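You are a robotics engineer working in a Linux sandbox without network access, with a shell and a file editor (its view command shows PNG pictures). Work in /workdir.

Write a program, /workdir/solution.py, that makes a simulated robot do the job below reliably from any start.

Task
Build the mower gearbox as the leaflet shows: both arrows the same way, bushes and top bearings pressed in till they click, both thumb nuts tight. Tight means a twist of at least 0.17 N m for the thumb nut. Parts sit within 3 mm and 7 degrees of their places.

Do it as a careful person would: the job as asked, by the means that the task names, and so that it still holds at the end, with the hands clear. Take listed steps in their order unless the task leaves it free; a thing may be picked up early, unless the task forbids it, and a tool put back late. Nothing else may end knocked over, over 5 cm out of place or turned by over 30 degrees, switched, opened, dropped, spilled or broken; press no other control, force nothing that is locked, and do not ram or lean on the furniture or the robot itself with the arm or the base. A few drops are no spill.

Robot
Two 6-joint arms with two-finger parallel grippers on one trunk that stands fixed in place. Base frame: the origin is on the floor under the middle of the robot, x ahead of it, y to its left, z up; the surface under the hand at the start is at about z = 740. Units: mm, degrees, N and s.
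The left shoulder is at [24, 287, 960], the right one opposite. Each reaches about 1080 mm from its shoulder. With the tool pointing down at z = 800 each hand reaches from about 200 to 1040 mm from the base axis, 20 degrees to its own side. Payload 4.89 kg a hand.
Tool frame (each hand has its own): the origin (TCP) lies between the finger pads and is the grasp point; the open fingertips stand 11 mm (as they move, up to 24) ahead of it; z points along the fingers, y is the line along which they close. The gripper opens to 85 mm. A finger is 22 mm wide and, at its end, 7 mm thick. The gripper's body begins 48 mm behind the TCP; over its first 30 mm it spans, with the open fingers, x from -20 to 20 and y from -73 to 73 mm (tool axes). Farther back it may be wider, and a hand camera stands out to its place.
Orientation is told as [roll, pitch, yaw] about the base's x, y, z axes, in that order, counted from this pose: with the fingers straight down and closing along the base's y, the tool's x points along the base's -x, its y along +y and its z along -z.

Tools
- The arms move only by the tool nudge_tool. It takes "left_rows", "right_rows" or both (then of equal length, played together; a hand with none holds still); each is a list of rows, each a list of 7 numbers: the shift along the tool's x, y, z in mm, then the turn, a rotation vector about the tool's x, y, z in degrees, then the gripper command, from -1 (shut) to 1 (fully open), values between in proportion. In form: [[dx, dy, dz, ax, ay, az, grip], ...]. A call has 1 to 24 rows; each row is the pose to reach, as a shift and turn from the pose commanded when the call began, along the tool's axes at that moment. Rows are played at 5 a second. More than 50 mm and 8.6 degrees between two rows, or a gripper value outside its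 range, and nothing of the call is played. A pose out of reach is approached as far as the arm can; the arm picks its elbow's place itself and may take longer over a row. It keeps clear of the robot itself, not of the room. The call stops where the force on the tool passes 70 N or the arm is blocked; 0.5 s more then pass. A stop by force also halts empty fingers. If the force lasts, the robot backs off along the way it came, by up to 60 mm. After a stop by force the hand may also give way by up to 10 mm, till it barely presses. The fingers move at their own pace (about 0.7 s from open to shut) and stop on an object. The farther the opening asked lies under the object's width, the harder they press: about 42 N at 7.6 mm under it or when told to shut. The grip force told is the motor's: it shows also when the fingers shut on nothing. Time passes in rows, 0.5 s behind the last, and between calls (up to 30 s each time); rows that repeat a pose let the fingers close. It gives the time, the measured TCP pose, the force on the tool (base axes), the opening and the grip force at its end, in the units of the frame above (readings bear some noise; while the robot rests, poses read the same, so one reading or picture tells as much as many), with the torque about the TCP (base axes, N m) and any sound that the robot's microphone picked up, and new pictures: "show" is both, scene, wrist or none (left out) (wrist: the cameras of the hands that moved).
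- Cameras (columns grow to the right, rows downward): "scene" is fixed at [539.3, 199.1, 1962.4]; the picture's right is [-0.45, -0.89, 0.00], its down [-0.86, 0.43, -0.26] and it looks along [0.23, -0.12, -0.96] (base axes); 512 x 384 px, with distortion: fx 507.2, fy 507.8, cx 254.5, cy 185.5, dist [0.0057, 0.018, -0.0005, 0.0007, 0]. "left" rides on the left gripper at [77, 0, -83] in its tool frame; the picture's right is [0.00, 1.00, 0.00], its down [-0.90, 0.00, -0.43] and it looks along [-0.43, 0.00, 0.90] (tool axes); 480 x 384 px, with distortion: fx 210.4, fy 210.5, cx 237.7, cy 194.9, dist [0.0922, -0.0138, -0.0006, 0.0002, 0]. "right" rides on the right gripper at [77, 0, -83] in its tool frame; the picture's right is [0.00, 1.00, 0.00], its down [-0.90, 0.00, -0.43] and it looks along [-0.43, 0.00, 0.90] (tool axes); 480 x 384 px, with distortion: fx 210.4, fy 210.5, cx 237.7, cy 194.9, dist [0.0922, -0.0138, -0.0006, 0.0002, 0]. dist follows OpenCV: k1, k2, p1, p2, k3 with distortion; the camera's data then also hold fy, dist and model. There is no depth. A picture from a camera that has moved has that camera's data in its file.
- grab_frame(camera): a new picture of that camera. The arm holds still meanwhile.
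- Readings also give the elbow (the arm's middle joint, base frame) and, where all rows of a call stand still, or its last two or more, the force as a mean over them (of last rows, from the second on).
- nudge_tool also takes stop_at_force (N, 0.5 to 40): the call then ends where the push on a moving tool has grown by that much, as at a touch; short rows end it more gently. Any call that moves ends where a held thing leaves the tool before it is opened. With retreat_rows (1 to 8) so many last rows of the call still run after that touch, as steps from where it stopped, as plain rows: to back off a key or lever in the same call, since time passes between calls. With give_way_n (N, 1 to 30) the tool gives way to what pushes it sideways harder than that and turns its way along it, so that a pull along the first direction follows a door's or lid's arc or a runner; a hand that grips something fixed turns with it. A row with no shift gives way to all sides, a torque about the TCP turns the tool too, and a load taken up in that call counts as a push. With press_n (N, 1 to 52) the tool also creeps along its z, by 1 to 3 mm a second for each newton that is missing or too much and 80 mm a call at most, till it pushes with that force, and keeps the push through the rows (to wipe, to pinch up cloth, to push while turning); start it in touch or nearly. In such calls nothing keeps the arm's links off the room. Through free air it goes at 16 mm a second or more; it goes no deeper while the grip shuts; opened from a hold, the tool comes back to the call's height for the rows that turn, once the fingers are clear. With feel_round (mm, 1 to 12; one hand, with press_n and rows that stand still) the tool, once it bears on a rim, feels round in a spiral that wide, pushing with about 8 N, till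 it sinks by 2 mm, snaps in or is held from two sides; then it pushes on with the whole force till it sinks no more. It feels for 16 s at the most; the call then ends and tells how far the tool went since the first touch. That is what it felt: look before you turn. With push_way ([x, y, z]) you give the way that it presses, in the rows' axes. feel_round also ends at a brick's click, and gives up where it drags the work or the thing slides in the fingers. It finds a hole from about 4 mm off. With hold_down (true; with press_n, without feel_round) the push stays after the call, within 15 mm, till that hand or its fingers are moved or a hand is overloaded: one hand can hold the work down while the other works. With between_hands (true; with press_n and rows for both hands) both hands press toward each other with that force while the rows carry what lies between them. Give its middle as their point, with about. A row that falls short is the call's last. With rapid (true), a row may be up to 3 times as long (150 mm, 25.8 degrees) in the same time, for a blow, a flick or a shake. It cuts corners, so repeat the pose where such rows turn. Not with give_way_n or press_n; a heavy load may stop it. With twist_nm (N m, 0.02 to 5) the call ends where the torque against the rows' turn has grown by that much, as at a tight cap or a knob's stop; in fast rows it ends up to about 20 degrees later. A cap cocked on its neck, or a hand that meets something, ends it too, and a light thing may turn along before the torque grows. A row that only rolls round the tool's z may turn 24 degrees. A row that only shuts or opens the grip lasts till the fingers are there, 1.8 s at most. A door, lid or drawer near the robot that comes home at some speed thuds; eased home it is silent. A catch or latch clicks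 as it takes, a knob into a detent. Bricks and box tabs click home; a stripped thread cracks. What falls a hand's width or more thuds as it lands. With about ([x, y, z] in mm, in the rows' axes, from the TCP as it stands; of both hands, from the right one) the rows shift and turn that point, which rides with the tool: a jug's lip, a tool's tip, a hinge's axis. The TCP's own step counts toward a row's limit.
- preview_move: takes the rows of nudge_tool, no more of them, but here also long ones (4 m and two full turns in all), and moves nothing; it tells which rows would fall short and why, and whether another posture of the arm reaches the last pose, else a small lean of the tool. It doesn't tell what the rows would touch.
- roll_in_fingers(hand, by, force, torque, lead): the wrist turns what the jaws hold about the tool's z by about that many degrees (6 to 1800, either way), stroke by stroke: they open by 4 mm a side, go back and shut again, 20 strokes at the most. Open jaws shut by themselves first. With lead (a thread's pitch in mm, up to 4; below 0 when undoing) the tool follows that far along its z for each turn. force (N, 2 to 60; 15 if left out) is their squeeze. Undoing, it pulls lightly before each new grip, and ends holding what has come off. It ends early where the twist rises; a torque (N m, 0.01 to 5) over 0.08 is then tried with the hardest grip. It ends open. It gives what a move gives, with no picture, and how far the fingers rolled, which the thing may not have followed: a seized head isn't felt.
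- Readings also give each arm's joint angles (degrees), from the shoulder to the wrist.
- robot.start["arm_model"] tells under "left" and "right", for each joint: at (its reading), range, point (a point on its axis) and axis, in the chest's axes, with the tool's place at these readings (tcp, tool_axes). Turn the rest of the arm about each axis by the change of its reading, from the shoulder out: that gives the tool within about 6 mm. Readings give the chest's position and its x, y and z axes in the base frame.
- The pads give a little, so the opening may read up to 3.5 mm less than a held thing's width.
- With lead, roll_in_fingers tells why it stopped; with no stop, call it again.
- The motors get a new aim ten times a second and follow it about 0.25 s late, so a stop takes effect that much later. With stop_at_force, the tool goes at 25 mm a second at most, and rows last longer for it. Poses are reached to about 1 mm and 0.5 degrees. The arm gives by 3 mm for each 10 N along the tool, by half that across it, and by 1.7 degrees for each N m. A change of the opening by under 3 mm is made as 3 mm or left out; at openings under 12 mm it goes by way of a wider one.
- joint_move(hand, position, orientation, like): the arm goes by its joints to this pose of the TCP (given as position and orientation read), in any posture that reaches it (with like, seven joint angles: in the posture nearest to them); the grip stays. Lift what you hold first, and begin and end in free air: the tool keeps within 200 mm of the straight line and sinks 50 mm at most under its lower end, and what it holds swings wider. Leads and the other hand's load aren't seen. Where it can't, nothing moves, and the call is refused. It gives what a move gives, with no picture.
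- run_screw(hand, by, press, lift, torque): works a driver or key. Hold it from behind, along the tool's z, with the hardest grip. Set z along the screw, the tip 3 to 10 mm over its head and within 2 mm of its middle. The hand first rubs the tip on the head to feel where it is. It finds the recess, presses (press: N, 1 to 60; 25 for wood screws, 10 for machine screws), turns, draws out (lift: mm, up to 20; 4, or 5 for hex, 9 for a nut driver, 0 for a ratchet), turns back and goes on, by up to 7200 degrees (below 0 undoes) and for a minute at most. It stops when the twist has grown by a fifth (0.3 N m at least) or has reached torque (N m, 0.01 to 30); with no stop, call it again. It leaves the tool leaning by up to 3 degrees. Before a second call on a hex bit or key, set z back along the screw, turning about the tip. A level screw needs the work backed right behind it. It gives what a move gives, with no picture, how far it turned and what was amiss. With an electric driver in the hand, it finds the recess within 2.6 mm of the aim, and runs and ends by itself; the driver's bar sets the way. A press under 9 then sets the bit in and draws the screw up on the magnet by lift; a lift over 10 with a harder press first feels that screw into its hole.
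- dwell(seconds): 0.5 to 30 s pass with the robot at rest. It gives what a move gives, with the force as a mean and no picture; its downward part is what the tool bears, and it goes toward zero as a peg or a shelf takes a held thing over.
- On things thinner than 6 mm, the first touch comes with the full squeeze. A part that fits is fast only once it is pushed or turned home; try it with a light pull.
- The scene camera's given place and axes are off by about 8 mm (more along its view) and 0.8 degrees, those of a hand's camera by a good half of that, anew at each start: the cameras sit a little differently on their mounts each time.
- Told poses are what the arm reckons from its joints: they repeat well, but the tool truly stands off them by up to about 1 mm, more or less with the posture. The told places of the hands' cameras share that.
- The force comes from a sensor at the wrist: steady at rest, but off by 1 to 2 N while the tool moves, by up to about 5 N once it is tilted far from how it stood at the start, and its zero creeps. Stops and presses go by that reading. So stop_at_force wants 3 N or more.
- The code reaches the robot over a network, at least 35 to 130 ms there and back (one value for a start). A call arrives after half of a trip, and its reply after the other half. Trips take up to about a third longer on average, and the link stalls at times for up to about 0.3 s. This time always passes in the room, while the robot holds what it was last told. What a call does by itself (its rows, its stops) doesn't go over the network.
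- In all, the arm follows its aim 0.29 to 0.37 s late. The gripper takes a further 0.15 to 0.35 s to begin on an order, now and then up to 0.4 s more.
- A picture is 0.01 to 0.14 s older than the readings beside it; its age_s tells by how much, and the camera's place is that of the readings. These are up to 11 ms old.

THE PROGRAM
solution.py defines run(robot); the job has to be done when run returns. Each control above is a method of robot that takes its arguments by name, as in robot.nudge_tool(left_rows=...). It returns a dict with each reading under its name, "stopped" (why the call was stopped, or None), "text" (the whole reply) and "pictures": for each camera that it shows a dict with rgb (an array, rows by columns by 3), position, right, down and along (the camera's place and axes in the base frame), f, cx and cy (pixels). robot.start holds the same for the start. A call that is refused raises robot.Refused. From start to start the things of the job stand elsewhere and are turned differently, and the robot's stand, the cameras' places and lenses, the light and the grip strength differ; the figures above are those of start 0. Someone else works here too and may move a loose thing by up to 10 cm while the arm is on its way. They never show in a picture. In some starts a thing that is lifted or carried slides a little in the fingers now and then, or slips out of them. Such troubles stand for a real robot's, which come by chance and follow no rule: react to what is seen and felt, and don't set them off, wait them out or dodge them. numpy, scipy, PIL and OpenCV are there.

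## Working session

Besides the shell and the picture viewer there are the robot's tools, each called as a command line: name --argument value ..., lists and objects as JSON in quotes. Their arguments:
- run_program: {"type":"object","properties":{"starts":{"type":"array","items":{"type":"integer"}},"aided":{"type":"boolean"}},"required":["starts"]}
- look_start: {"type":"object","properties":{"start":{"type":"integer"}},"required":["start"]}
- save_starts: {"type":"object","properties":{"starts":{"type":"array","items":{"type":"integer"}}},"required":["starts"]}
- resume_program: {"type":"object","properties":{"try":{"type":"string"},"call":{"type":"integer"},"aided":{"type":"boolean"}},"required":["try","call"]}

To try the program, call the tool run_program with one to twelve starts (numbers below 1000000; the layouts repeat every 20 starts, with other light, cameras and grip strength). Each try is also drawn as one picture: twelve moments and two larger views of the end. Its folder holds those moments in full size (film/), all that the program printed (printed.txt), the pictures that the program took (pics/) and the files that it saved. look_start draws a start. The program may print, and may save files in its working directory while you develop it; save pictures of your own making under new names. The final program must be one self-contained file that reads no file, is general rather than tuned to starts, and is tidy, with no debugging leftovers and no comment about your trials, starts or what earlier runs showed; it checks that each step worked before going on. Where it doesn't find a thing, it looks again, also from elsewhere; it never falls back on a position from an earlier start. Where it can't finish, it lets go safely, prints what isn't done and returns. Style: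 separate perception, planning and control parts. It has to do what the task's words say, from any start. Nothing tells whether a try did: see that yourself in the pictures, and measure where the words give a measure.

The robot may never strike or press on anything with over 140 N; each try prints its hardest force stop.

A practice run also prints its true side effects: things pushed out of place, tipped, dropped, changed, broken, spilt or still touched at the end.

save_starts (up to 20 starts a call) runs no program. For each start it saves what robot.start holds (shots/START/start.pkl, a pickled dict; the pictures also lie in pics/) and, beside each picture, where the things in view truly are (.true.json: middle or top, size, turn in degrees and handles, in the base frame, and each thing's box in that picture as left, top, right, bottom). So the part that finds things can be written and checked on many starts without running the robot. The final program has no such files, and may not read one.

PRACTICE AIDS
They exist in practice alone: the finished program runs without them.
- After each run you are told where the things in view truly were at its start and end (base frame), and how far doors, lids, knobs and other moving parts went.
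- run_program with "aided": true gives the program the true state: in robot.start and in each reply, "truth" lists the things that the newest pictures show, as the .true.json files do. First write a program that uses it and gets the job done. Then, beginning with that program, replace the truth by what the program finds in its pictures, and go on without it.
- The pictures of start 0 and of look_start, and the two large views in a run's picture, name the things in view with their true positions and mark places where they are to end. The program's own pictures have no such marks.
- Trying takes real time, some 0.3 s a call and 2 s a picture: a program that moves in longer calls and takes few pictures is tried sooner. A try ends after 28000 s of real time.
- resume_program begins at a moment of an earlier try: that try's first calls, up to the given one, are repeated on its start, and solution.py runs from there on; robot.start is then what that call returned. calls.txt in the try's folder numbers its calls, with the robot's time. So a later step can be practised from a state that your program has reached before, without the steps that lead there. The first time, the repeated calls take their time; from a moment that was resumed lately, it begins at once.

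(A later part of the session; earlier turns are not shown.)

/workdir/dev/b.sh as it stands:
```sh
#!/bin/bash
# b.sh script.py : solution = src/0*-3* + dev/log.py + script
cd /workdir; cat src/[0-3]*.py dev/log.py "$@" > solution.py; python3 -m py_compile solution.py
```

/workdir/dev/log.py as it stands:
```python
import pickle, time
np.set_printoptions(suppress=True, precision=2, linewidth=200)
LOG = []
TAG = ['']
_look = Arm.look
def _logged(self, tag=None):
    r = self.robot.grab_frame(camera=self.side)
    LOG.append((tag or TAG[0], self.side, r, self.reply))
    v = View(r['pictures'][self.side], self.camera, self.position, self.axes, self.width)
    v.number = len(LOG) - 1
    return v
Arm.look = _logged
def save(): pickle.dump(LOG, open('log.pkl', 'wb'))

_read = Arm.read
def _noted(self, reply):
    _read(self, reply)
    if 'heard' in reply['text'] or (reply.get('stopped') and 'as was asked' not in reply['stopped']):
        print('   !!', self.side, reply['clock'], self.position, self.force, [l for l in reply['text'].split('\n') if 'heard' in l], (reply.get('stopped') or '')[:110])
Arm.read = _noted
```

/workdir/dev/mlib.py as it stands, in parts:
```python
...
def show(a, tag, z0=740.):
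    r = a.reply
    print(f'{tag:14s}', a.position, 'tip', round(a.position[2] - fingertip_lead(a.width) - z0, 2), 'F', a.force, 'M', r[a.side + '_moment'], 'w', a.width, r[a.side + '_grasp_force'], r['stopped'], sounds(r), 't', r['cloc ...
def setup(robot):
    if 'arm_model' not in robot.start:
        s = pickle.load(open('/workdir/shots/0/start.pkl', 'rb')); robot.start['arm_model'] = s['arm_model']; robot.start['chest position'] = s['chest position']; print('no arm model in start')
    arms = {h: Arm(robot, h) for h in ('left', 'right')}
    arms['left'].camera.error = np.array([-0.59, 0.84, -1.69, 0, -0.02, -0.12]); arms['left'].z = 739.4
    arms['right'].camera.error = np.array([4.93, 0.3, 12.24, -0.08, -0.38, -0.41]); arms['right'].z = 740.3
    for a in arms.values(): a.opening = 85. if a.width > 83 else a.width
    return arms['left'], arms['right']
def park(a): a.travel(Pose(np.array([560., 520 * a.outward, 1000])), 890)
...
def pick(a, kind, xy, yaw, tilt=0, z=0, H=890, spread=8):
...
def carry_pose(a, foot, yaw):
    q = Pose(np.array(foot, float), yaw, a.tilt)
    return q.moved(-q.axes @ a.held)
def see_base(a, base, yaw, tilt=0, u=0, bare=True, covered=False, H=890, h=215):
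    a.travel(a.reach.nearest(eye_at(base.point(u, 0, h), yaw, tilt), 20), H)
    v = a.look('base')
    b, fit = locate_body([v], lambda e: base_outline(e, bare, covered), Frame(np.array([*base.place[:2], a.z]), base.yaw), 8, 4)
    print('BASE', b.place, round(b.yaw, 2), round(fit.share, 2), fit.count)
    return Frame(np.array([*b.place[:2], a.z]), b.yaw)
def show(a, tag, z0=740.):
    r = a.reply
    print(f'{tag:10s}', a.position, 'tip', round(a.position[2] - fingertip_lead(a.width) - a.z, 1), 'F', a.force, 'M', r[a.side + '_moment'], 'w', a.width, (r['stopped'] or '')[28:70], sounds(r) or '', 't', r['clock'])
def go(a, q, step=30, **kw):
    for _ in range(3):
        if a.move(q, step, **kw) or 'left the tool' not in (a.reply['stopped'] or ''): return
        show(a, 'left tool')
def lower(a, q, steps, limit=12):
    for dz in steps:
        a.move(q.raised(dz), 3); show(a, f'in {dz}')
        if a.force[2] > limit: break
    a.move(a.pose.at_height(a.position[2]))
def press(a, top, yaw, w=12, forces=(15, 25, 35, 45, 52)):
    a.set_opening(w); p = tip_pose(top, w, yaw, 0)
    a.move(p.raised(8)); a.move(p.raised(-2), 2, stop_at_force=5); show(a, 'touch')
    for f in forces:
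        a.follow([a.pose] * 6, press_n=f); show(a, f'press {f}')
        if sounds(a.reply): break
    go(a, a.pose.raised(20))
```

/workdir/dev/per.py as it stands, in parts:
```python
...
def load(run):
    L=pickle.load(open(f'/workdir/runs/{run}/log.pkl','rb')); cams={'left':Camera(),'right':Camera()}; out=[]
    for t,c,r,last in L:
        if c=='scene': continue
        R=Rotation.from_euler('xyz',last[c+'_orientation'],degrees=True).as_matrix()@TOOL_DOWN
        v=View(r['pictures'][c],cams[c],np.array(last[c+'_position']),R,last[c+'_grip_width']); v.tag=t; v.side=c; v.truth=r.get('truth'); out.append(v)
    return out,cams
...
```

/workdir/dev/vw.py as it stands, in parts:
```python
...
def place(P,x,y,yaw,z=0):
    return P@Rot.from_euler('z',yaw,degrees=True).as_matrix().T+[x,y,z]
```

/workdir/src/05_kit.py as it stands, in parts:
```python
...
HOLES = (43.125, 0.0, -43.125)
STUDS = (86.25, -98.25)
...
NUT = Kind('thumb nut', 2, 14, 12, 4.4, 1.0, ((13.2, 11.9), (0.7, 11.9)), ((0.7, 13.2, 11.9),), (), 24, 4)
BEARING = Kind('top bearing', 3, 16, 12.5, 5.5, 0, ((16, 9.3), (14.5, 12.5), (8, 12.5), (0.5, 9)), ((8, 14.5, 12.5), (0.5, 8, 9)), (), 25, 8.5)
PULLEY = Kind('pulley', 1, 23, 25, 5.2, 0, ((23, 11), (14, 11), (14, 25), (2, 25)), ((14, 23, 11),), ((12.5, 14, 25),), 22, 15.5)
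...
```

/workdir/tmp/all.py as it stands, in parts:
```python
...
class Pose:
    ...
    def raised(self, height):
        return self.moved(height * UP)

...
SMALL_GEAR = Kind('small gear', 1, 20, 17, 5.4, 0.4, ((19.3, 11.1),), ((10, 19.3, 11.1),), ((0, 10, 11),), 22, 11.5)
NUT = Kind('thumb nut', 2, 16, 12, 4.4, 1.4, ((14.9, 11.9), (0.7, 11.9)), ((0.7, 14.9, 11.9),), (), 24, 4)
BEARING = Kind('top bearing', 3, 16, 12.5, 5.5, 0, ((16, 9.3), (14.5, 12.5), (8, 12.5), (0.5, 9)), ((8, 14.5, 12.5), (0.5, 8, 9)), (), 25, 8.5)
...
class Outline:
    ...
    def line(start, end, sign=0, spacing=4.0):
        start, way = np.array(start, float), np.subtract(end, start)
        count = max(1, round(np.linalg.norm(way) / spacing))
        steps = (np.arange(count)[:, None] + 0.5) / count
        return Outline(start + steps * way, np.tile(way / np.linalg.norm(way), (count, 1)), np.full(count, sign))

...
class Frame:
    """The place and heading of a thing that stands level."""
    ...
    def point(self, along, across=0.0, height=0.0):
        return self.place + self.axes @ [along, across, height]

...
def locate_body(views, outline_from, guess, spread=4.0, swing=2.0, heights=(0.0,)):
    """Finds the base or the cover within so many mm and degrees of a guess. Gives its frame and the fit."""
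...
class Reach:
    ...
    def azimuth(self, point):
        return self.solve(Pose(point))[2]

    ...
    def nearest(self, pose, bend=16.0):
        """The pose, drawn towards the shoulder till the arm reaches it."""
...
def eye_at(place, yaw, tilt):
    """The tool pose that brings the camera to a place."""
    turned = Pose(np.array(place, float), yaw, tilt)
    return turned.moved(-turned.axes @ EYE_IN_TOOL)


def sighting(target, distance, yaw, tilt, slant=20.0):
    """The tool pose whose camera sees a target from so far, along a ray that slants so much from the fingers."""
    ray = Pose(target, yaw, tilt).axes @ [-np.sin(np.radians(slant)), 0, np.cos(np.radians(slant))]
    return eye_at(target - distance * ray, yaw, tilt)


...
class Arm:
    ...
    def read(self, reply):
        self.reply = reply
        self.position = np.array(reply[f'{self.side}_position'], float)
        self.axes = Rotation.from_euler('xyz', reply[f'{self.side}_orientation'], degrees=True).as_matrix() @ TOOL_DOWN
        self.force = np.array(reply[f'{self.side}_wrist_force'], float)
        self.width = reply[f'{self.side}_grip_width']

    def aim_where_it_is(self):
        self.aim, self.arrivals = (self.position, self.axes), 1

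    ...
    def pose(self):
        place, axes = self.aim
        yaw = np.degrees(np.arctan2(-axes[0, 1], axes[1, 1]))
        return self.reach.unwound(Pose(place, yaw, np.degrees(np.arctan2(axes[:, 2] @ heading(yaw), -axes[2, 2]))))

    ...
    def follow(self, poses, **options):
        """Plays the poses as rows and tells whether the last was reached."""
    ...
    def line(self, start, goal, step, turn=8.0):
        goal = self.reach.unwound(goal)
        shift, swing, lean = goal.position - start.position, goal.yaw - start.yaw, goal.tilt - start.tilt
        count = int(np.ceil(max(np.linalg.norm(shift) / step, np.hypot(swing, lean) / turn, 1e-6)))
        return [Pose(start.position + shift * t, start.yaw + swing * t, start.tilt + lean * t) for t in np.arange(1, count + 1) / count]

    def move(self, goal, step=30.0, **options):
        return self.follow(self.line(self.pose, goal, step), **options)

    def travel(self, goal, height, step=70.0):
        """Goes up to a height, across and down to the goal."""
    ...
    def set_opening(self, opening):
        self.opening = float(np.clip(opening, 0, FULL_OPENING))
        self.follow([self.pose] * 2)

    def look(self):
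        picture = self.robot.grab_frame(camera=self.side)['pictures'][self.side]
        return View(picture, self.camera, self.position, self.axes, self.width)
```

resume_program --try "014_start0" --call 376

```text
start 0: the program ran to its end; ended at 564 s after 30 calls; force stops 0; side effects: none; picture: runs/015_start0/film.png
truly, at the start (base frame, mm): gearbox base middle [877.0, -93.0, 783.0], turned 3.0 degrees; long shaft middle [873.0, 214.0, 793.0], turned -61.0 degrees; short shaft middle [893.0, 179.0, 783.0], turned -61.0 degrees; short shaft middle [912.0, 144.0, 783.0], turned -61.0 degrees; gear spacer middle [620.0, 157.0, 746.0], turned -111.0 degrees; large gear middle [759.0, 596.0, 752.0], turned -103.0 degrees; double gear middle [717.0, 454.0, 756.0], turned 126.0 degrees; small gear middle [634.0, 340.0, 750.0], turned 124.0 degrees; gearbox cover middle [918.0, -306.0, 768.0], turned 166.0 degrees; hollow dowel middle [719.0, 308.0, 751.0], turned -96.0 degrees; hollow dowel middle [979.0, 263.0, 751.0], turned -133.0 degrees; belt pulley middle [744.0, -326.0, 751.0], turned -168.0 degrees; bronze bush middle [916.0, 6.0, 749.0], turned -116.0 degrees; bronze bush middle [645.0, 90.0, 749.0], turned 92.0 degrees; bronze bush middle [741.0, 119.0, 749.0], turned 80.0 degrees; top bearing middle [736.0, -237.0, 748.0], turned 147.0 degrees
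truly, at the end (base frame, mm): gearbox base middle [803.0, -33.0, 783.0], turned -82.0 degrees; long shaft middle [797.0, 14.0, 794.0], turned -81.0 degrees; short shaft middle [803.0, -27.0, 784.0], turned -84.0 degrees; short shaft middle [808.0, -69.0, 784.0], turned -86.0 degrees; large gear middle [808.0, -70.0, 778.0], turned -7.0 degrees; double gear middle [803.0, -28.0, 782.0], turned -132.0 degrees; small gear middle [797.0, 14.0, 788.0], turned -142.0 degrees; gearbox cover middle [803.0, -33.0, 786.0], turned -82.0 degrees; hollow dowel middle [816.0, -124.0, 758.0], turned -59.0 degrees; belt pulley middle [744.0, -326.0, 751.0], turned -168.0 degrees; top bearing middle [736.0, -237.0, 748.0], turned 147.0 degrees; top bearing middle [952.0, 58.0, 748.0], turned 83.0 degrees; top bearing middle [614.0, -170.0, 748.0], turned -7.0 degrees; thumb nut middle [667.0, -88.0, 747.0], turned 48.0 degrees; thumb nut middle [694.0, 27.0, 747.0], turned -71.0 degrees; shaft rack middle [893.0, 179.0, 754.0], turned -61.0 degrees
Frame(place=array([ 923.92, -307.42,  740.71]), yaw=np.float64(345.6012000233912)) 0.9754901960784313
(np.float64(39.64251666809682), np.float64(166.9235652325889), np.float64(-1.3223652091977363))
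closed     [ 918.2 -305.4  809.3] tip 46.4 F [-1.9  0.7  2.1] M [0.05, 0.21, 0.02] w 42.0   t 534.6
lifted     [ 917.9 -305.5  854.2] tip 91.3 F [-1.4  0.7 -4.9] M [-0.13, -0.19, 0.0] w 42.0   t 536.8
(np.float64(44.35683929900656), np.float64(-100.23559612210344), np.float64(18.295596122103436))
hover      [803.1 -32.4 926.4] tip 163.5 F [-1.3  0.3 -4.7] M [-0.06, -0.18, 0.02] w 42.0   t 541.5
in 85      [803.3 -33.1 911.8] tip 148.9 F [-1.1  0.5 -3.8] M [-0.09, -0.15, 0.0] w 42.0   t 543.5
in 72      [803.6 -33.  898.4] tip 135.5 F [-1.4  0.8 -4.1] M [-0.13, -0.19, 0.01] w 42.0   t 545.2
in 66      [804.  -32.9 892.6] tip 129.7 F [-0.5  0.8 -3.8] M [-0.13, -0.05, 0.0] w 42.0   t 546.5
in 60      [803.5 -32.7 887. ] tip 124.1 F [-1.1  0.5 -3.5] M [-0.1, -0.15, 0.02] w 42.0   t 547.7
in 40      [803.4 -33.5 867. ] tip 104.1 F [-0.8  0.8 -3.7] M [-0.13, -0.11, 0.0] w 42.0   t 549.9
in 20      [803.1 -33.1 846.5] tip 83.6 F [-1.   0.6 -3.8] M [-0.1, -0.14, 0.02] w 42.0   t 552.0
in 13      [803.2 -33.2 840.1] tip 77.2 F [-1.3  0.3 -4. ] M [-0.06, -0.17, 0.03] w 42.0   t 553.5
in 10      [803.2 -32.9 836.5] tip 73.6 F [-1.2  0.2 -4.2] M [-0.06, -0.15, 0.01] w 42.0   t 554.7
in 7       [803.4 -32.9 834.1] tip 71.2 F [-0.9  0.3 -4. ] M [-0.06, -0.13, 0.02] w 42.0   t 555.7
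in 4       [803.3 -33.1 830.5] tip 67.6 F [-1.   0.8 -4. ] M [-0.13, -0.15, 0.02] w 42.0   t 556.9
in 1       [803.5 -33.  828.1] tip 65.2 F [-2.   0.7 -4.2] M [-0.12, -0.27, 0.01] w 42.0   t 557.9
in -1      [802.7 -32.9 827.3] tip 64.4 F [-0.7  1.2 -0.3] M [0.01, -0.05, -0.04] w 42.0   t 558.9
in -3      [802.6 -33.2 827.2] tip 64.3 F [-1.5  0.3  3.3] M [-0.02, -0.05, 0.0] w 42.0   t 559.9
```

```bash
cd /workdir && sed -i "s/NUT = Kind('thumb nut', 2, 16, 12, 4.4, 1.4, ((14.9, 11.9), (0.7, 11.9)), ((0.7, 14.9, 11.9),), (), 24, 4)/NUT = Kind('thumb nut', 2, 14, 12, 4.4, 1.0, ((13.2, 11.9), (0.7, 11.9)), ((0.7, 13.2, 11.9),), (), 24, 4)/" src/05_kit.py && cat > dev/m2.py <<'E'
def run(robot):
    L, R = setup(robot)
    base = Frame(np.array([802.2, -27.3, R.z]), 98.06)
    pick(R, NUT, (667, -88), 0, H=900)
    base = see_base(R, base, base.yaw - 180, bare=False, covered=True, H=900, h=260)
    q = carry_pose(R, base.point(STUDS[1], 0, 87), -120)
    R.travel(q.raised(12), 900); R.move(q.raised(3), 5); show(R, 'hover'); R.look('hover')
    R.move(q.raised(-10), 1, stop_at_force=4); show(R, 'touch')
    for k in range(6):
        R.follow(R.line(R.pose, replace(R.pose, yaw=R.pose.yaw + 45), 5, 10), press_n=4); show(R, 'back')
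    for k in range(6):
        R.follow(R.line(R.pose, replace(R.pose, yaw=R.pose.yaw - 45), 5, 10), press_n=4); show(R, 'fwd')
    R.look('in')
    for k in range(4):
        R.read(robot.roll_in_fingers(hand='right', by=720, force=15, torque=0.25, lead=1.5)); show(R, 'roll'); print(R.reply['text'].split('chest axes')[1][60:], R.reply['right_orientation'])
    R.look('done')
    save()
E
dev/b.sh dev/mlib.py dev/m2.py; tail -1 runs/015_start0/calls.txt
```

```text
406 564.0 s grab_frame
```

resume_program --try "015_start0" --call 406

```text
start 0: the program ran to its end; ended at 645 s after 33 calls; force stops 0; side effects: none; picture: runs/016_start0/film.png
truly, at the start (base frame, mm): gearbox base middle [877.0, -93.0, 783.0], turned 3.0 degrees; long shaft middle [873.0, 214.0, 793.0], turned -61.0 degrees; short shaft middle [893.0, 179.0, 783.0], turned -61.0 degrees; short shaft middle [912.0, 144.0, 783.0], turned -61.0 degrees; gear spacer middle [620.0, 157.0, 746.0], turned -111.0 degrees; large gear middle [759.0, 596.0, 752.0], turned -103.0 degrees; double gear middle [717.0, 454.0, 756.0], turned 126.0 degrees; small gear middle [634.0, 340.0, 750.0], turned 124.0 degrees; gearbox cover middle [918.0, -306.0, 768.0], turned 166.0 degrees; hollow dowel middle [719.0, 308.0, 751.0], turned -96.0 degrees; hollow dowel middle [979.0, 263.0, 751.0], turned -133.0 degrees; belt pulley middle [744.0, -326.0, 751.0], turned -168.0 degrees; bronze bush middle [916.0, 6.0, 749.0], turned -116.0 degrees; bronze bush middle [645.0, 90.0, 749.0], turned 92.0 degrees; bronze bush middle [741.0, 119.0, 749.0], turned 80.0 degrees; top bearing middle [736.0, -237.0, 748.0], turned 147.0 degrees
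truly, at the end (base frame, mm): gearbox base middle [768.0, -4.0, 783.0], turned -95.0 degrees; long shaft middle [772.0, 43.0, 794.0], turned -95.0 degrees; short shaft middle [769.0, 1.0, 784.0], turned -97.0 degrees; short shaft middle [765.0, -41.0, 784.0], turned -99.0 degrees; large gear middle [765.0, -42.0, 778.0], turned -20.0 degrees; double gear middle [769.0, 1.0, 782.0], turned -145.0 degrees; small gear middle [772.0, 43.0, 788.0], turned -154.0 degrees; gearbox cover middle [768.0, -4.0, 786.0], turned -94.0 degrees; top bearing middle [736.0, -237.0, 748.0], turned 147.0 degrees; top bearing middle [952.0, 58.0, 748.0], turned 83.0 degrees; top bearing middle [614.0, -170.0, 748.0], turned -7.0 degrees; thumb nut middle [725.0, -119.0, 754.0], turned -96.0 degrees; thumb nut middle [694.0, 27.0, 747.0], turned -71.0 degrees; shaft rack middle [893.0, 179.0, 754.0], turned -61.0 degrees
.6 -136.7  845.2] tip 80.7 F [-1.   0.6 -0.2] M [-0.12, -0.14, 0.01] w 23.5   t 585.9
back       [ 797.6 -140.3  842.4] tip 77.9 F [ 0.8 -9.   4. ] M [-0.24, -0.33, -0.22] w 23.5   t 587.7
back       [ 798.4 -140.7  842.6] tip 78.1 F [  4.2 -10.    3. ] M [-0.16, -0.23, -0.2] w 23.5   t 589.5
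back       [ 798.5 -139.2  841. ] tip 76.5 F [ 5.  -5.8  1.6] M [-0.2, -0.21, -0.15] w 23.5   t 591.3
back       [ 796.2 -135.8  837.6] tip 73.1 F [-0.3  2.2  5.4] M [-0.01, -0.07, -0.01] w 23.5   t 593.1
back       [ 795.9 -137.2  835.4] tip 70.9 F [ 0.1 -2.4 -0.1] M [-0.17, -0.17, -0.06] w 23.5   t 594.9
back       [ 797.1 -141.6  834.1] tip 69.6 F [  1.8 -12.    2.6] M [-0.29, -0.16, -0.04] w 23.5   t 596.7
fwd        [ 795.6 -137.1  832.6] tip 68.1 F [-1.4 -3.3  0.5] M [-0.1, -0.16, -0.04] w 23.5   t 598.5
fwd        [ 793.3 -139.9  827. ] tip 62.5 F [-11.3 -11.5   3.7] M [-0.23, 0.06, 0.27] w 23.5   t 600.3
fwd        [ 793.2 -138.3  826.6] tip 62.1 F [-12.2  -6.6   4.6] M [-0.18, -0.06, 0.28] w 23.5   t 602.1
fwd        [ 794.8 -136.7  826.5] tip 62.0 F [-6.  -1.8  3.3] M [-0.05, -0.11, 0.05] w 23.5   t 603.9
fwd        [ 796.  -135.6  826.4] tip 61.9 F [-2.   1.3  3.1] M [-0.08, -0.19, 0.01] w 23.5   t 605.7
fwd        [ 795.6 -136.4  817.1] tip 52.6 F [-1.5  0.7  0. ] M [-0.13, -0.2, 0.01] w 23.5   t 607.5
roll       [ 795.3 -136.7  824.8] tip 72.9 F [-0.3  0.1  1.5] M [-0.06, -0.07, 0.01] w 83.5 d by as much as was asked; the commanded p  t 636.8
d: the force on the tool changed by as much as was asked; the commanded pose is now the measured one
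fingers rolled: 0.0
strokes: 0 [0.3, -0.8, 58.5]
   !! right 640.0 [ 792.5 -136.2  830.9] [-1.1  0.4 -0.4] [] the jaws are shut, and hold nothing
roll       [ 792.5 -136.2  830.9] tip 66.5 F [-1.1  0.4 -0.4] M [-0.08, -0.14, -0.01] w 0.0 nothing  t 640.0
s rolled: 0.0
strokes: 0
stopped: the jaws are shut, and hold nothing [1.0, -1.0, 58.4]
   !! right 642.2 [ 792.6 -136.2  830.9] [-1.2  0.4 -0.6] [] the jaws are shut, and hold nothing
roll       [ 792.6 -136.2  830.9] tip 66.5 F [-1.2  0.4 -0.6] M [-0.07, -0.16, -0.02] w 0.0 nothing  t 642.2
s rolled: 0.0
strokes: 0
stopped: the jaws are shut, and hold nothing [1.0, -1.0, 58.4]
   !! right 644.5 [ 792.5 -136.2  830.9] [-0.9  0.1 -0.7] [] the jaws are shut, and hold nothing
roll       [ 792.5 -136.2  830.9] tip 66.5 F [-0.9  0.1 -0.7] M [-0.02, -0.13, -0.02] w 0.0 nothing  t 644.5
s rolled: 0.0
strokes: 0
stopped: the jaws are shut, and hold nothing [1.0, -1.0, 58.4]
```

```bash
cd /workdir && cut -c1-400 runs/016_start0/printed.txt | head -12
```

```text
PICK thumb nut [667.31 -87.85 740.3 ] 0.5
closed     [667.5 -87.4 768.3] tip 3.8 F [-0.8  0.8 -0.1] M [-0.09, -0.12, 0.01] w 23.5   t 574.2
lifted     [667.2 -87.9 798.6] tip 34.1 F [-1.4  0.4 -0.8] M [-0.07, -0.2, 0.0] w 23.5   t 576.0
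   held [ 0.15 -0.45 28.  ] seen off [0.81 0.58 0.  ] 0.79 46
BASE [792.51 -37.77 740.3 ] 91.8 0.11 4
hover      [ 794.7 -136.4  858.4] tip 93.9 F [-1.   0.8 -0.3] M [-0.13, -0.16, 0.01] w 23.5   t 582.1
touch      [ 795.6 -136.7  845.2] tip 80.7 F [-1.   0.6 -0.2] M [-0.12, -0.14, 0.01] w 23.5   t 585.9
back       [ 797.6 -140.3  842.4] tip 77.9 F [ 0.8 -9.   4. ] M [-0.24, -0.33, -0.22] w 23.5   t 587.7
back       [ 798.4 -140.7  842.6] tip 78.1 F [  4.2 -10.    3. ] M [-0.16, -0.23, -0.2] w 23.5   t 589.5
back       [ 798.5 -139.2  841. ] tip 76.5 F [ 5.  -5.8  1.6] M [-0.2, -0.21, -0.15] w 23.5   t 591.3
back       [ 796.2 -135.8  837.6] tip 73.1 F [-0.3  2.2  5.4] M [-0.01, -0.07, -0.01] w 23.5   t 593.1
back       [ 795.9 -137.2  835.4] tip 70.9 F [ 0.1 -2.4 -0.1] M [-0.17, -0.17, -0.06] w 23.5   t 594.9
```

```bash
cd /workdir
cat >> dev/mlib.py <<'E'
def see_top(a, base, yaw, u=0, H=900, h=230):
    a.travel(a.reach.nearest(eye_at(base.point(u, 0, h), yaw, 0), 20), H)
    b, fit = locate_body([a.look('top')], cover_outline, Frame(np.array([*base.place[:2], a.z + 18]), base.yaw), 8, 4)
    print('TOP', b.place, round(b.yaw, 2), round(fit.share, 2), fit.count); assert fit.share > .5
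    return Frame(np.array([*b.place[:2], a.z]), b.yaw)
E
cat > dev/m2.py <<'E'
def run(robot):
    L, R = setup(robot)
    base = Frame(np.array([802.2, -27.3, R.z]), 98.06)
    pick(R, NUT, (667, -88), 0, H=900)
    base = see_top(R, base, base.yaw - 180, -40)
    q = carry_pose(R, base.point(STUDS[1], 0, 87), -120)
    R.travel(q.raised(12), 900); R.move(q.raised(3), 5); show(R, 'hover'); R.look('hover')
    R.move(q.raised(-10), 1, stop_at_force=4); show(R, 'touch')
    for k in range(3):
        R.follow(R.line(R.pose, replace(R.pose, yaw=R.pose.yaw + 90), 5, 10), press_n=4); show(R, 'back')
    for k in range(3):
        R.follow(R.line(R.pose, replace(R.pose, yaw=R.pose.yaw - 90), 5, 10), press_n=4); show(R, 'fwd')
    R.look('in')
    for k in range(3):
        R.read(robot.roll_in_fingers(hand='right', by=720, force=15, torque=0.25, lead=1.5)); show(R, 'roll'); print(R.reply['text'].split('chest axes')[1][60:], R.reply['right_orientation'])
    R.look('done')
    save()
E
dev/b.sh dev/mlib.py dev/m2.py
```

```text
(no output)
```

resume_program --try "015_start0" --call 406

```text
start 0: the program ran to its end; ended at 753 s after 26 calls; force stops 0; side effects: none; picture: runs/017_start0/film.png
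truly, at the start (base frame, mm): gearbox base middle [877.0, -93.0, 783.0], turned 3.0 degrees; long shaft middle [873.0, 214.0, 793.0], turned -61.0 degrees; short shaft middle [893.0, 179.0, 783.0], turned -61.0 degrees; short shaft middle [912.0, 144.0, 783.0], turned -61.0 degrees; gear spacer middle [620.0, 157.0, 746.0], turned -111.0 degrees; large gear middle [759.0, 596.0, 752.0], turned -103.0 degrees; double gear middle [717.0, 454.0, 756.0], turned 126.0 degrees; small gear middle [634.0, 340.0, 750.0], turned 124.0 degrees; gearbox cover middle [918.0, -306.0, 768.0], turned 166.0 degrees; hollow dowel middle [719.0, 308.0, 751.0], turned -96.0 degrees; hollow dowel middle [979.0, 263.0, 751.0], turned -133.0 degrees; belt pulley middle [744.0, -326.0, 751.0], turned -168.0 degrees; bronze bush middle [916.0, 6.0, 749.0], turned -116.0 degrees; bronze bush middle [645.0, 90.0, 749.0], turned 92.0 degrees; bronze bush middle [741.0, 119.0, 749.0], turned 80.0 degrees; top bearing middle [736.0, -237.0, 748.0], turned 147.0 degrees
truly, at the end (base frame, mm): gearbox base middle [803.0, -33.0, 783.0], turned -82.0 degrees; long shaft middle [797.0, 15.0, 794.0], turned -81.0 degrees; short shaft middle [803.0, -27.0, 784.0], turned -84.0 degrees; short shaft middle [809.0, -70.0, 784.0], turned -86.0 degrees; double gear middle [803.0, -28.0, 782.0], turned -132.0 degrees; gearbox cover middle [803.0, -32.0, 786.0], turned -82.0 degrees; belt pulley middle [744.0, -326.0, 751.0], turned -168.0 degrees; top bearing middle [736.0, -237.0, 748.0], turned 147.0 degrees; top bearing middle [952.0, 58.0, 748.0], turned 83.0 degrees; top bearing middle [614.0, -170.0, 748.0], turned -7.0 degrees; thumb nut middle [816.0, -124.0, 821.0], turned -90.0 degrees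; thumb nut middle [694.0, 27.0, 747.0], turned -71.0 degrees; shaft rack middle [893.0, 179.0, 754.0], turned -61.0 degrees; gearbox leaflet middle [1168.0, 137.0, 873.0], turned -90.0 degrees
PICK thumb nut [667.1  -88.05 740.3 ] 0.53
closed     [667.1 -88.1 768.6] tip 4.1 F [-1.1  0.3  0.3] M [-0.08, -0.15, 0.01] w 23.5   t 574.2
lifted     [667.3 -88.2 798.5] tip 34.0 F [-1.   0.8 -1. ] M [-0.14, -0.13, -0.02] w 23.5   t 575.8
   held [-0.1  0.1 28.3] seen off [0.64 0.18 0.  ] 0.77 44
TOP [802.34 -26.45 759.02] 98.04 0.89 105
hover      [ 816.2 -123.6  858.8] tip 94.3 F [-1.   0.7 -0.2] M [-0.12, -0.14, 0.01] w 23.5   t 582.8
touch      [ 816.3 -124.2  849.9] tip 85.4 F [-0.7  0.2  0.6] M [-0.11, -0.13, 0.0] w 23.5 d): the force on the tool changed by as mu  t 585.8
back       [ 815.8 -123.6  848.1] tip 83.6 F [-1.4  0.5  2.5] M [-0.14, -0.13, -0.49] w 23.3   t 588.4
back       [ 816.6 -123.6  846.3] tip 81.9 F [-1.2  0.4  2.6] M [-0.11, -0.17, -0.23] w 24.0   t 591.0
back       [ 816.2 -123.9  844.2] tip 79.7 F [-0.5  0.5  2.4] M [-0.09, -0.09, -0.5] w 23.3   t 593.6
fwd        [ 816.2 -123.9  843.9] tip 79.4 F [-0.6  0.6  3.2] M [-0.11, -0.1, 0.03] w 23.3   t 596.2
fwd        [ 816.3 -124.1  843.9] tip 79.4 F [-1.   0.3  3. ] M [-0.1, -0.16, 0.03] w 23.3   t 599.0
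fwd        [ 816.3 -124.1  843.6] tip 79.1 F [-0.7  0.3  2.9] M [-0.11, -0.08, 0.02] w 23.3   t 601.6
roll       [ 816.4 -123.7  841.7] tip 78.0 F [-1.2  0.2 -0.1] M [-0.07, -0.15, 0.0] w 34.8   t 653.3
s rolled: 720.0
strokes: 5 [0.0, -0.5, -119.6]
roll       [ 816.6 -124.   838.7] tip 75.0 F [-0.7  0.3  0.5] M [-0.08, -0.08, 0.0] w 34.8   t 705.2
s rolled: 720.0
strokes: 5 [-0.7, -0.1, -119.7]
   !! right 753.2 [ 815.8 -124.2  838.4] [-0.8  0.5  0. ] [] the twist at the wrist rose to the torque asked for
roll       [ 815.8 -124.2  838.4] tip 74.7 F [-0.8  0.5  0. ] M [-0.09, -0.1, -0.01] w 34.8 to the torque asked for  t 753.2
s rolled: 451.0
strokes: 5
stopped: the twist at the wrist rose to the torque asked for [0.4, 1.3, 3.5]
```

```bash
cd /workdir && cut -c1-400 runs/017_start0/printed.txt | head -8
```

```text
PICK thumb nut [667.1  -88.05 740.3 ] 0.53
closed     [667.1 -88.1 768.6] tip 4.1 F [-1.1  0.3  0.3] M [-0.08, -0.15, 0.01] w 23.5   t 574.2
lifted     [667.3 -88.2 798.5] tip 34.0 F [-1.   0.8 -1. ] M [-0.14, -0.13, -0.02] w 23.5   t 575.8
   held [-0.1  0.1 28.3] seen off [0.64 0.18 0.  ] 0.77 44
TOP [802.34 -26.45 759.02] 98.04 0.89 105
hover      [ 816.2 -123.6  858.8] tip 94.3 F [-1.   0.7 -0.2] M [-0.12, -0.14, 0.01] w 23.5   t 582.8
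touch      [ 816.3 -124.2  849.9] tip 85.4 F [-0.7  0.2  0.6] M [-0.11, -0.13, 0.0] w 23.5 d): the force on the tool changed by as mu  t 585.8
back       [ 815.8 -123.6  848.1] tip 83.6 F [-1.4  0.5  2.5] M [-0.14, -0.13, -0.49] w 23.3   t 588.4
```

```bash
cd /workdir
cat > dev/m2.py <<'E'
def run(robot):
    L, R = setup(robot); R.aim_where_it_is(); go(R, R.pose.raised(40))
    base = Frame(np.array([802.2, -27.3, R.z]), 98.06)
    pick(R, NUT, (694, 27), 0, H=900)
    base = see_top(R, base, base.yaw, 20)
    q = carry_pose(R, base.point(STUDS[0], 0, 87), 120)
    R.travel(q.raised(12), 900); R.move(q.raised(3), 5)
    R.move(q.raised(-10), 1, stop_at_force=4); show(R, 'touch')
    for k in range(3):
        R.read(robot.roll_in_fingers(hand='right', by=1800, force=15, torque=0.26, lead=1.25)); show(R, 'roll'); print(R.reply['text'].split('chest axes')[1][50:], R.reply['right_orientation'])
        if R.reply['stopped']: break
    R.aim_where_it_is(); R.set_opening(0); show(R, 'grip'); y = R.pose.yaw
    for k in range(6):
        R.follow(R.line(R.pose, replace(R.pose, yaw=R.pose.yaw - 1.5), 5, 1)); show(R, 'twist'); print(R.reply['right_orientation'])
        if abs(R.reply['right_moment'][2]) > .3: break
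    R.set_opening(36); go(R, R.pose.raised(40))
    az = R.reach.azimuth(np.array([952, 58, 760.]))
    for xy, yaw, tilt, u, top in (((736, -237), 0, 0, HOLES[2], 81), ((614, -170), 0, 0, HOLES[1], 81), ((952, 58), az + 165, -36, HOLES[0], 101)):
        pick(R, BEARING, xy, yaw, tilt, H=900)
        if tilt:
            q = carry_pose(R, [690, -100, R.z], yaw); R.travel(q.raised(8), 900); R.move(q.raised(-3), 2, stop_at_force=4); R.set_opening(40); go(R, R.pose.raised(30))
            pick(R, BEARING, (690, -100), 0, 0, H=880)
        base = see_top(R, base, base.yaw, 0)
        q = carry_pose(R, base.point(u, 0, 74), base.yaw)
        R.travel(q.raised(top - 74 + 12), 910); R.move(q.raised(top - 74 + 3), 5); R.look('hover')
        lower(R, q, (top - 77, 1, -2, -5, -8, -10), 4); R.set_opening(36); R.look('in'); go(R, R.pose.raised(15))
        press(R, base.point(u, 0, 82), base.yaw, 13); go(R, R.pose.raised(20))
    pick(R, PULLEY, (744, -326), 0, H=900)
    base = see_top(R, base, base.yaw, 0)
    q = carry_pose(R, base.point(HOLES[0], 0, 101), base.yaw)
    R.travel(q.raised(12), 920); R.move(q.raised(3), 5); R.look('hover')
    lower(R, q, (-2, -6, -12, -17, -19, -21), 4); R.set_opening(36); go(R, R.pose.raised(25))
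    for yaw, tilt in ((0, 15), (base.yaw, 0)):
        R.travel(R.reach.nearest(sighting(base.point(0, 0, 70), 190, yaw, tilt)), 910); R.look('end')
    park(R); save()
E
dev/b.sh dev/mlib.py dev/m2.py; tail -1 runs/017_start0/calls.txt
```

```text
432 753.3 s grab_frame
```

resume_program --try "017_start0" --call 432

```text
start 0: the program crashed; ended at 758 s after 2 calls; force stops 0; side effects: gb cover is still touched; picture: runs/018_start0/film.png
truly, at the start (base frame, mm): gearbox base middle [877.0, -93.0, 783.0], turned 3.0 degrees; long shaft middle [873.0, 214.0, 793.0], turned -61.0 degrees; short shaft middle [893.0, 179.0, 783.0], turned -61.0 degrees; short shaft middle [912.0, 144.0, 783.0], turned -61.0 degrees; gear spacer middle [620.0, 157.0, 746.0], turned -111.0 degrees; large gear middle [759.0, 596.0, 752.0], turned -103.0 degrees; double gear middle [717.0, 454.0, 756.0], turned 126.0 degrees; small gear middle [634.0, 340.0, 750.0], turned 124.0 degrees; gearbox cover middle [918.0, -306.0, 768.0], turned 166.0 degrees; hollow dowel middle [719.0, 308.0, 751.0], turned -96.0 degrees; hollow dowel middle [979.0, 263.0, 751.0], turned -133.0 degrees; belt pulley middle [744.0, -326.0, 751.0], turned -168.0 degrees; bronze bush middle [916.0, 6.0, 749.0], turned -116.0 degrees; bronze bush middle [645.0, 90.0, 749.0], turned 92.0 degrees; bronze bush middle [741.0, 119.0, 749.0], turned 80.0 degrees; top bearing middle [736.0, -237.0, 748.0], turned 147.0 degrees
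truly, at the end (base frame, mm): gearbox base middle [803.0, -33.0, 783.0], turned -82.0 degrees; long shaft middle [797.0, 15.0, 794.0], turned -81.0 degrees; short shaft middle [803.0, -27.0, 784.0], turned -84.0 degrees; short shaft middle [809.0, -70.0, 784.0], turned -86.0 degrees; gearbox cover middle [803.0, -32.0, 786.0], turned -82.0 degrees; top bearing middle [952.0, 58.0, 748.0], turned 83.0 degrees; top bearing middle [614.0, -170.0, 748.0], turned -7.0 degrees; thumb nut middle [816.0, -124.0, 821.0], turned -91.0 degrees; thumb nut middle [694.0, 27.0, 747.0], turned -71.0 degrees; shaft rack middle [893.0, 179.0, 754.0], turned -61.0 degrees; gearbox leaflet middle [1168.0, 137.0, 873.0], turned -90.0 degrees
Traceback (most recent call last):
  File "solution.py", line 847, in run
    pick(R, NUT, (694, 27), 0, H=900)
    ~~~~^^^^^^^^^^^^^^^^^^^^^^^^^^^^^
  File "solution.py", line 796, in pick
    a.travel(a.reach.nearest(eye_at(foot + (kind.height + 135) * UP, yaw, tilt), 20), H)
    ~~~~~~~~^^^^^^^^^^^^^^^^^^^^^^^^^^^^^^^^^^^^^^^^^^^^^^^^^^^^^^^^^^^^^^^^^^^^^^^^^^^^
  File "solution.py", line 746, in travel
    raise Setback(f'the {self.side} arm was held up on its way')
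<run_path>.Setback: the right arm was held up on its way
```

```bash
cd /workdir; cut -c1-175 runs/018_start0/printed.txt | head -62
```

```text
Traceback (most recent call last):
  File "solution.py", line 847, in run
    pick(R, NUT, (694, 27), 0, H=900)
    ~~~~^^^^^^^^^^^^^^^^^^^^^^^^^^^^^
  File "solution.py", line 796, in pick
    a.travel(a.reach.nearest(eye_at(foot + (kind.height + 135) * UP, yaw, tilt), 20), H)
    ~~~~~~~~^^^^^^^^^^^^^^^^^^^^^^^^^^^^^^^^^^^^^^^^^^^^^^^^^^^^^^^^^^^^^^^^^^^^^^^^^^^^
  File "solution.py", line 746, in travel
    raise Setback(f'the {self.side} arm was held up on its way')
<run_path>.Setback: the right arm was held up on its way
```

View /workdir/runs/018_start0/film.png

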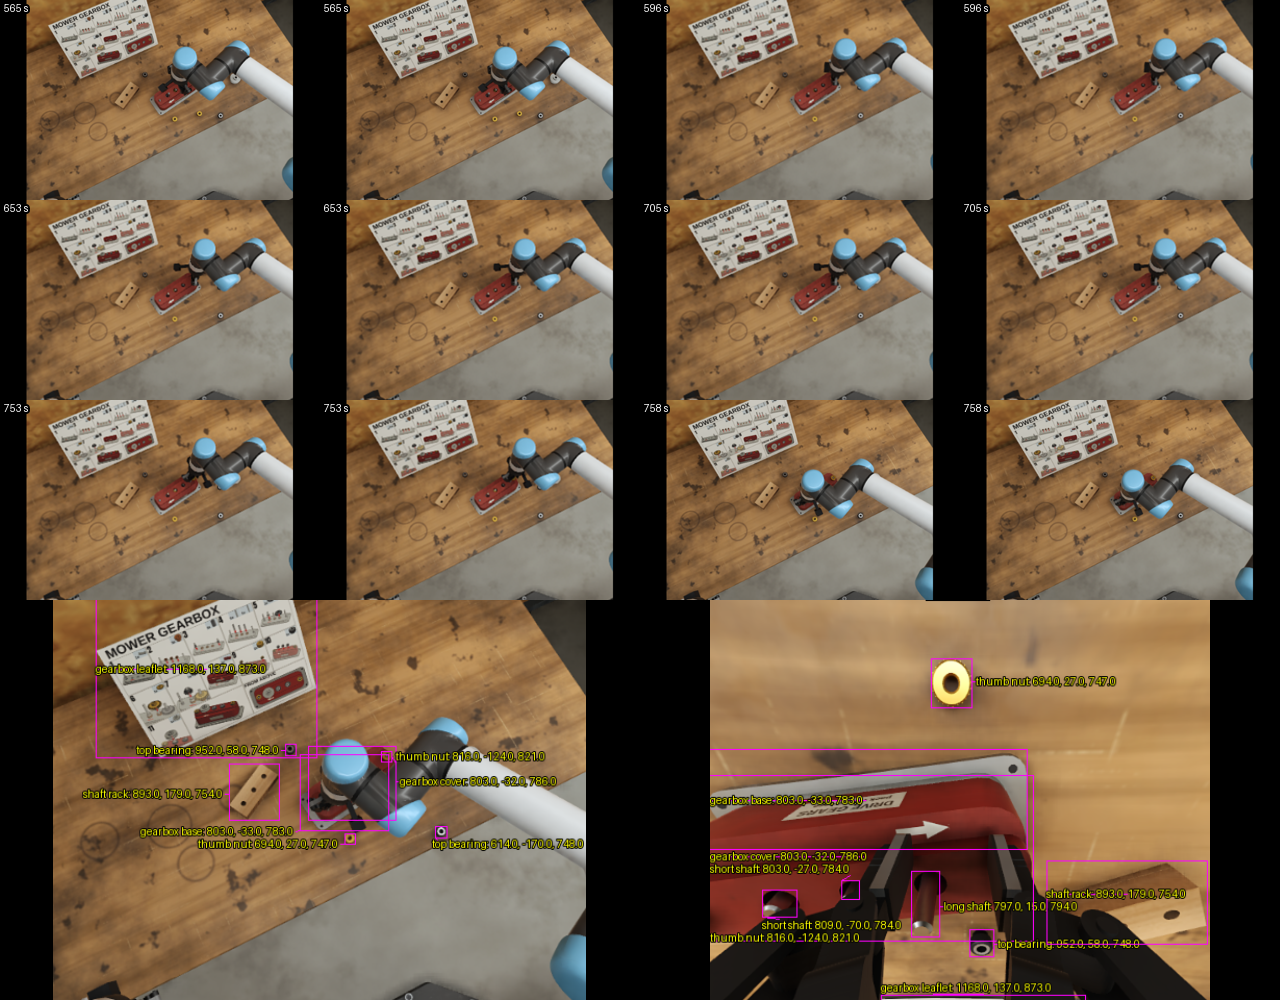

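```bash
cd /workdir && tail -4 runs/018_start0/calls.txt; ls runs/018_start0 runs/018_start0/film; python3 - <<'E'
import pickle
L=pickle.load(open('/workdir/runs/017_start0/log.pkl','rb'))
print(L[-1][3]['text'])
print(L[-1][2].keys())
E
```

```text
431 753.2 s roll_in_fingers
432 753.3 s grab_frame
433 754.6 s nudge_tool
434 758.2 s nudge_tool
runs/018_start0:
calls.txt
film
film.png
pics
printed.txt
solution.py

runs/018_start0/film:
00_565s.png
01_565s.png
02_596s.png
03_596s.png
04_653s.png
05_653s.png
06_705s.png
07_705s.png
08_753s.png
09_753s.png
10_758s.png
11_758s.png
clock: 753.2
left_position: [559.6, 520.2, 999.2]
left_orientation: [-0.2, 0.0, 0.4]
left_wrist_force: [0.7, 0.0, 1.1]
left_mean force: [0.58, -0.14, 1.33]
left_moment: [0.01, 0.1, 0.03]
left_grip_width: 11.5
left_grasp_force: 0.2
left_joint angles: [-26.7, 3.6, 0.0, 107.8, 111.4, 89.8, -26.3]
left_elbow: [87.2, 425.9, 1384.0]
right_position: [815.8, -124.2, 838.4]
right_orientation: [0.4, 1.3, 3.5]
right_wrist_force: [-0.8, 0.5, 0.0]
right_mean force: [-0.67, 0.41, 0.16]
right_moment: [-0.09, -0.1, -0.01]
right_grip_width: 34.8
right_grasp_force: 0.1
right_joint angles: [11.7, 52.6, 0.0, 57.7, 109.1, 89.4, 8.2]
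right_elbow: [388.8, -345.0, 1218.0]
chest position: [-0.0, -0.1, 960.0]
chest axes: [[1.0, 0.0, 0.0], [0.0, 1.0, 0.0], [0.0, 0.0, 1.0]]
fingers rolled: 451.0
strokes: 5
stopped: the twist at the wrist rose to the torque asked for
dict_keys(['stopped', 'text', 'taken', 'pictures'])
```

```bash
cd /workdir && sed -i 's/pick(R, NUT, (694, 27), 0, H=900)/pick(R, NUT, (694, 27), -90, H=900)/; s/pick(R, BEARING, (690, -100), 0, 0, H=880)/pick(R, BEARING, (690, -100), -90, 0, H=900)/; s/((736, -237), 0, 0, HOLES\[2\], 81), ((614, -170), 0, 0/((736, -237), 90, 0, HOLES[2], 81), ((614, -170), 0, 0/' dev/m2.py && dev/b.sh dev/mlib.py dev/m2.py
```

```text
(no output)
```

resume_program --try "017_start0" --call 432

```text
start 0: the program crashed; ended at 1099 s after 137 calls; force stops 0; side effects: gb pulley is still touched; picture: runs/019_start0/film.png
truly, at the start (base frame, mm): gearbox base middle [877.0, -93.0, 783.0], turned 3.0 degrees; long shaft middle [873.0, 214.0, 793.0], turned -61.0 degrees; short shaft middle [893.0, 179.0, 783.0], turned -61.0 degrees; short shaft middle [912.0, 144.0, 783.0], turned -61.0 degrees; gear spacer middle [620.0, 157.0, 746.0], turned -111.0 degrees; large gear middle [759.0, 596.0, 752.0], turned -103.0 degrees; double gear middle [717.0, 454.0, 756.0], turned 126.0 degrees; small gear middle [634.0, 340.0, 750.0], turned 124.0 degrees; gearbox cover middle [918.0, -306.0, 768.0], turned 166.0 degrees; hollow dowel middle [719.0, 308.0, 751.0], turned -96.0 degrees; hollow dowel middle [979.0, 263.0, 751.0], turned -133.0 degrees; belt pulley middle [744.0, -326.0, 751.0], turned -168.0 degrees; bronze bush middle [916.0, 6.0, 749.0], turned -116.0 degrees; bronze bush middle [645.0, 90.0, 749.0], turned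 92.0 degrees; bronze bush middle [741.0, 119.0, 749.0], turned 80.0 degrees; top bearing middle [736.0, -237.0, 748.0], turned 147.0 degrees
truly, at the end (base frame, mm): gearbox base middle [803.0, -33.0, 783.0], turned -82.0 degrees; long shaft middle [797.0, 15.0, 794.0], turned -80.0 degrees; short shaft middle [803.0, -27.0, 784.0], turned -85.0 degrees; short shaft middle [809.0, -69.0, 784.0], turned -86.0 degrees; small gear middle [797.0, 16.0, 788.0], turned -138.0 degrees; gearbox cover middle [803.0, -32.0, 786.0], turned -82.0 degrees; belt pulley middle [793.0, 39.0, 859.0], turned -70.0 degrees; top bearing middle [809.0, -69.0, 815.0], turned 155.0 degrees; top bearing middle [1002.0, 38.0, 748.0], turned -168.0 degrees; top bearing middle [803.0, -26.0, 815.0], turned 92.0 degrees; thumb nut middle [790.0, 58.0, 821.0], turned 125.0 degrees; shaft rack middle [893.0, 179.0, 754.0], turned -61.0 degrees; gearbox leaflet middle [1168.0, 137.0, 873.0], turned -90.0 degrees
ess 25   [802.5 -26.4 847.1] tip 82.4 F [-5.9 -2.7 25.9] M [-0.05, 0.09, 0.0] w 13.9  ['heard: snap'] t 1017.7
PICK top bearing [951.3   57.64 740.3 ] 0.94
closed     [937.5  56.5 775.1] tip 10.7 F [-1.2  0.5 -0.5] M [-0.07, -0.18, -0.09] w 0.0   t 1028.7
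lifted     [937.7  56.5 804.5] tip 40.1 F [-0.8  0.2 -1.2] M [-0.04, -0.19, -0.06] w 0.0   t 1030.2
   held [-9.32  0.26 36.27] seen off [ 6.11 -2.82  4.46] 0.1 4
PICK top bearing [693.6 -98.8 740.3] 0.0
closed     [693.3 -98.9 773.1] tip 8.7 F [-0.7  0.1  0.4] M [-0.05, -0.1, -0.01] w 0.0   t 1050.2
lifted     [693.4 -99.  803.3] tip 38.9 F [-0.7  0.2 -0.3] M [-0.07, -0.09, -0.01] w 0.0   t 1051.7
   held [ 0.1  0.3 32.8] seen off [-5.4  -2.41  0.01] 0.0 0
TOP [803.75 -37.99 759.21] 98.03 0.55 101
in 24      [798.3   4.7 871.1] tip 106.7 F [-0.4 -0.1  0.5] M [-0.03, -0.06, 0.0] w 0.0   t 1060.9
in 1       [799.2   5.8 864.5] tip 100.1 F [-2.1 -0.2 27. ] M [0.16, 0.07, 0.0] w 0.0   t 1063.3
touch      [797.8   5.4 844.2] tip 79.5 F [-0.7  0.3  0.4] M [-0.07, -0.1, 0.0] w 13.2   t 1072.1
press 15   [798.    5.2 838.2] tip 73.5 F [-2.8  0.3 15.9] M [-0.06, 0.12, -0.01] w 13.2   t 1074.1
press 25   [798.4   5.2 838.2] tip 73.5 F [-4.9 -0.6 25.4] M [-0.08, 0.02, -0.15] w 13.7   t 1076.1
press 35   [797.7   5.1 838.2] tip 73.5 F [-10.9  -3.6  36.2] M [-0.22, 0.3, -0.02] w 10.1   t 1078.8
press 45   [798.4   5.3 838.2] tip 73.5 F [-8.4 -3.8 45.1] M [-0.14, 0.38, -0.01] w 11.5   t 1080.9
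press 52   [798.5   5.3 838.2] tip 73.5 F [-11.1  -3.8  52.2] M [-0.19, 0.34, -0.04] w 11.5   t 1082.9
PICK pulley [ 743.27 -326.27  740.3 ] 0.9
closed     [ 743.4 -326.3  780. ] tip 15.5 F [-0.5  0.6  1.2] M [-0.08, -0.07, 0.01] w 22.1   t 1093.9
lifted     [ 743.4 -326.3  810.1] tip 45.6 F [-0.4  0.5 -0.7] M [-0.09, -0.06, -0.02] w 22.1   t 1095.6
   held [ 0.2  -0.11 39.7 ] seen off [-0.57  0.22  0.  ] 0.91 94
TOP [802.92 -31.76 759.23] 97.97 0.5 102
Traceback (most recent call last):
  File "solution.py", line 872, in run
    base = see_top(R, base, base.yaw, 0)
  File "solution.py", line 842, in see_top
    print('TOP', b.place, round(b.yaw, 2), round(fit.share, 2), fit.count); assert fit.share > .5
                                                                                   ^^^^^^^^^^^^^^
AssertionError
```

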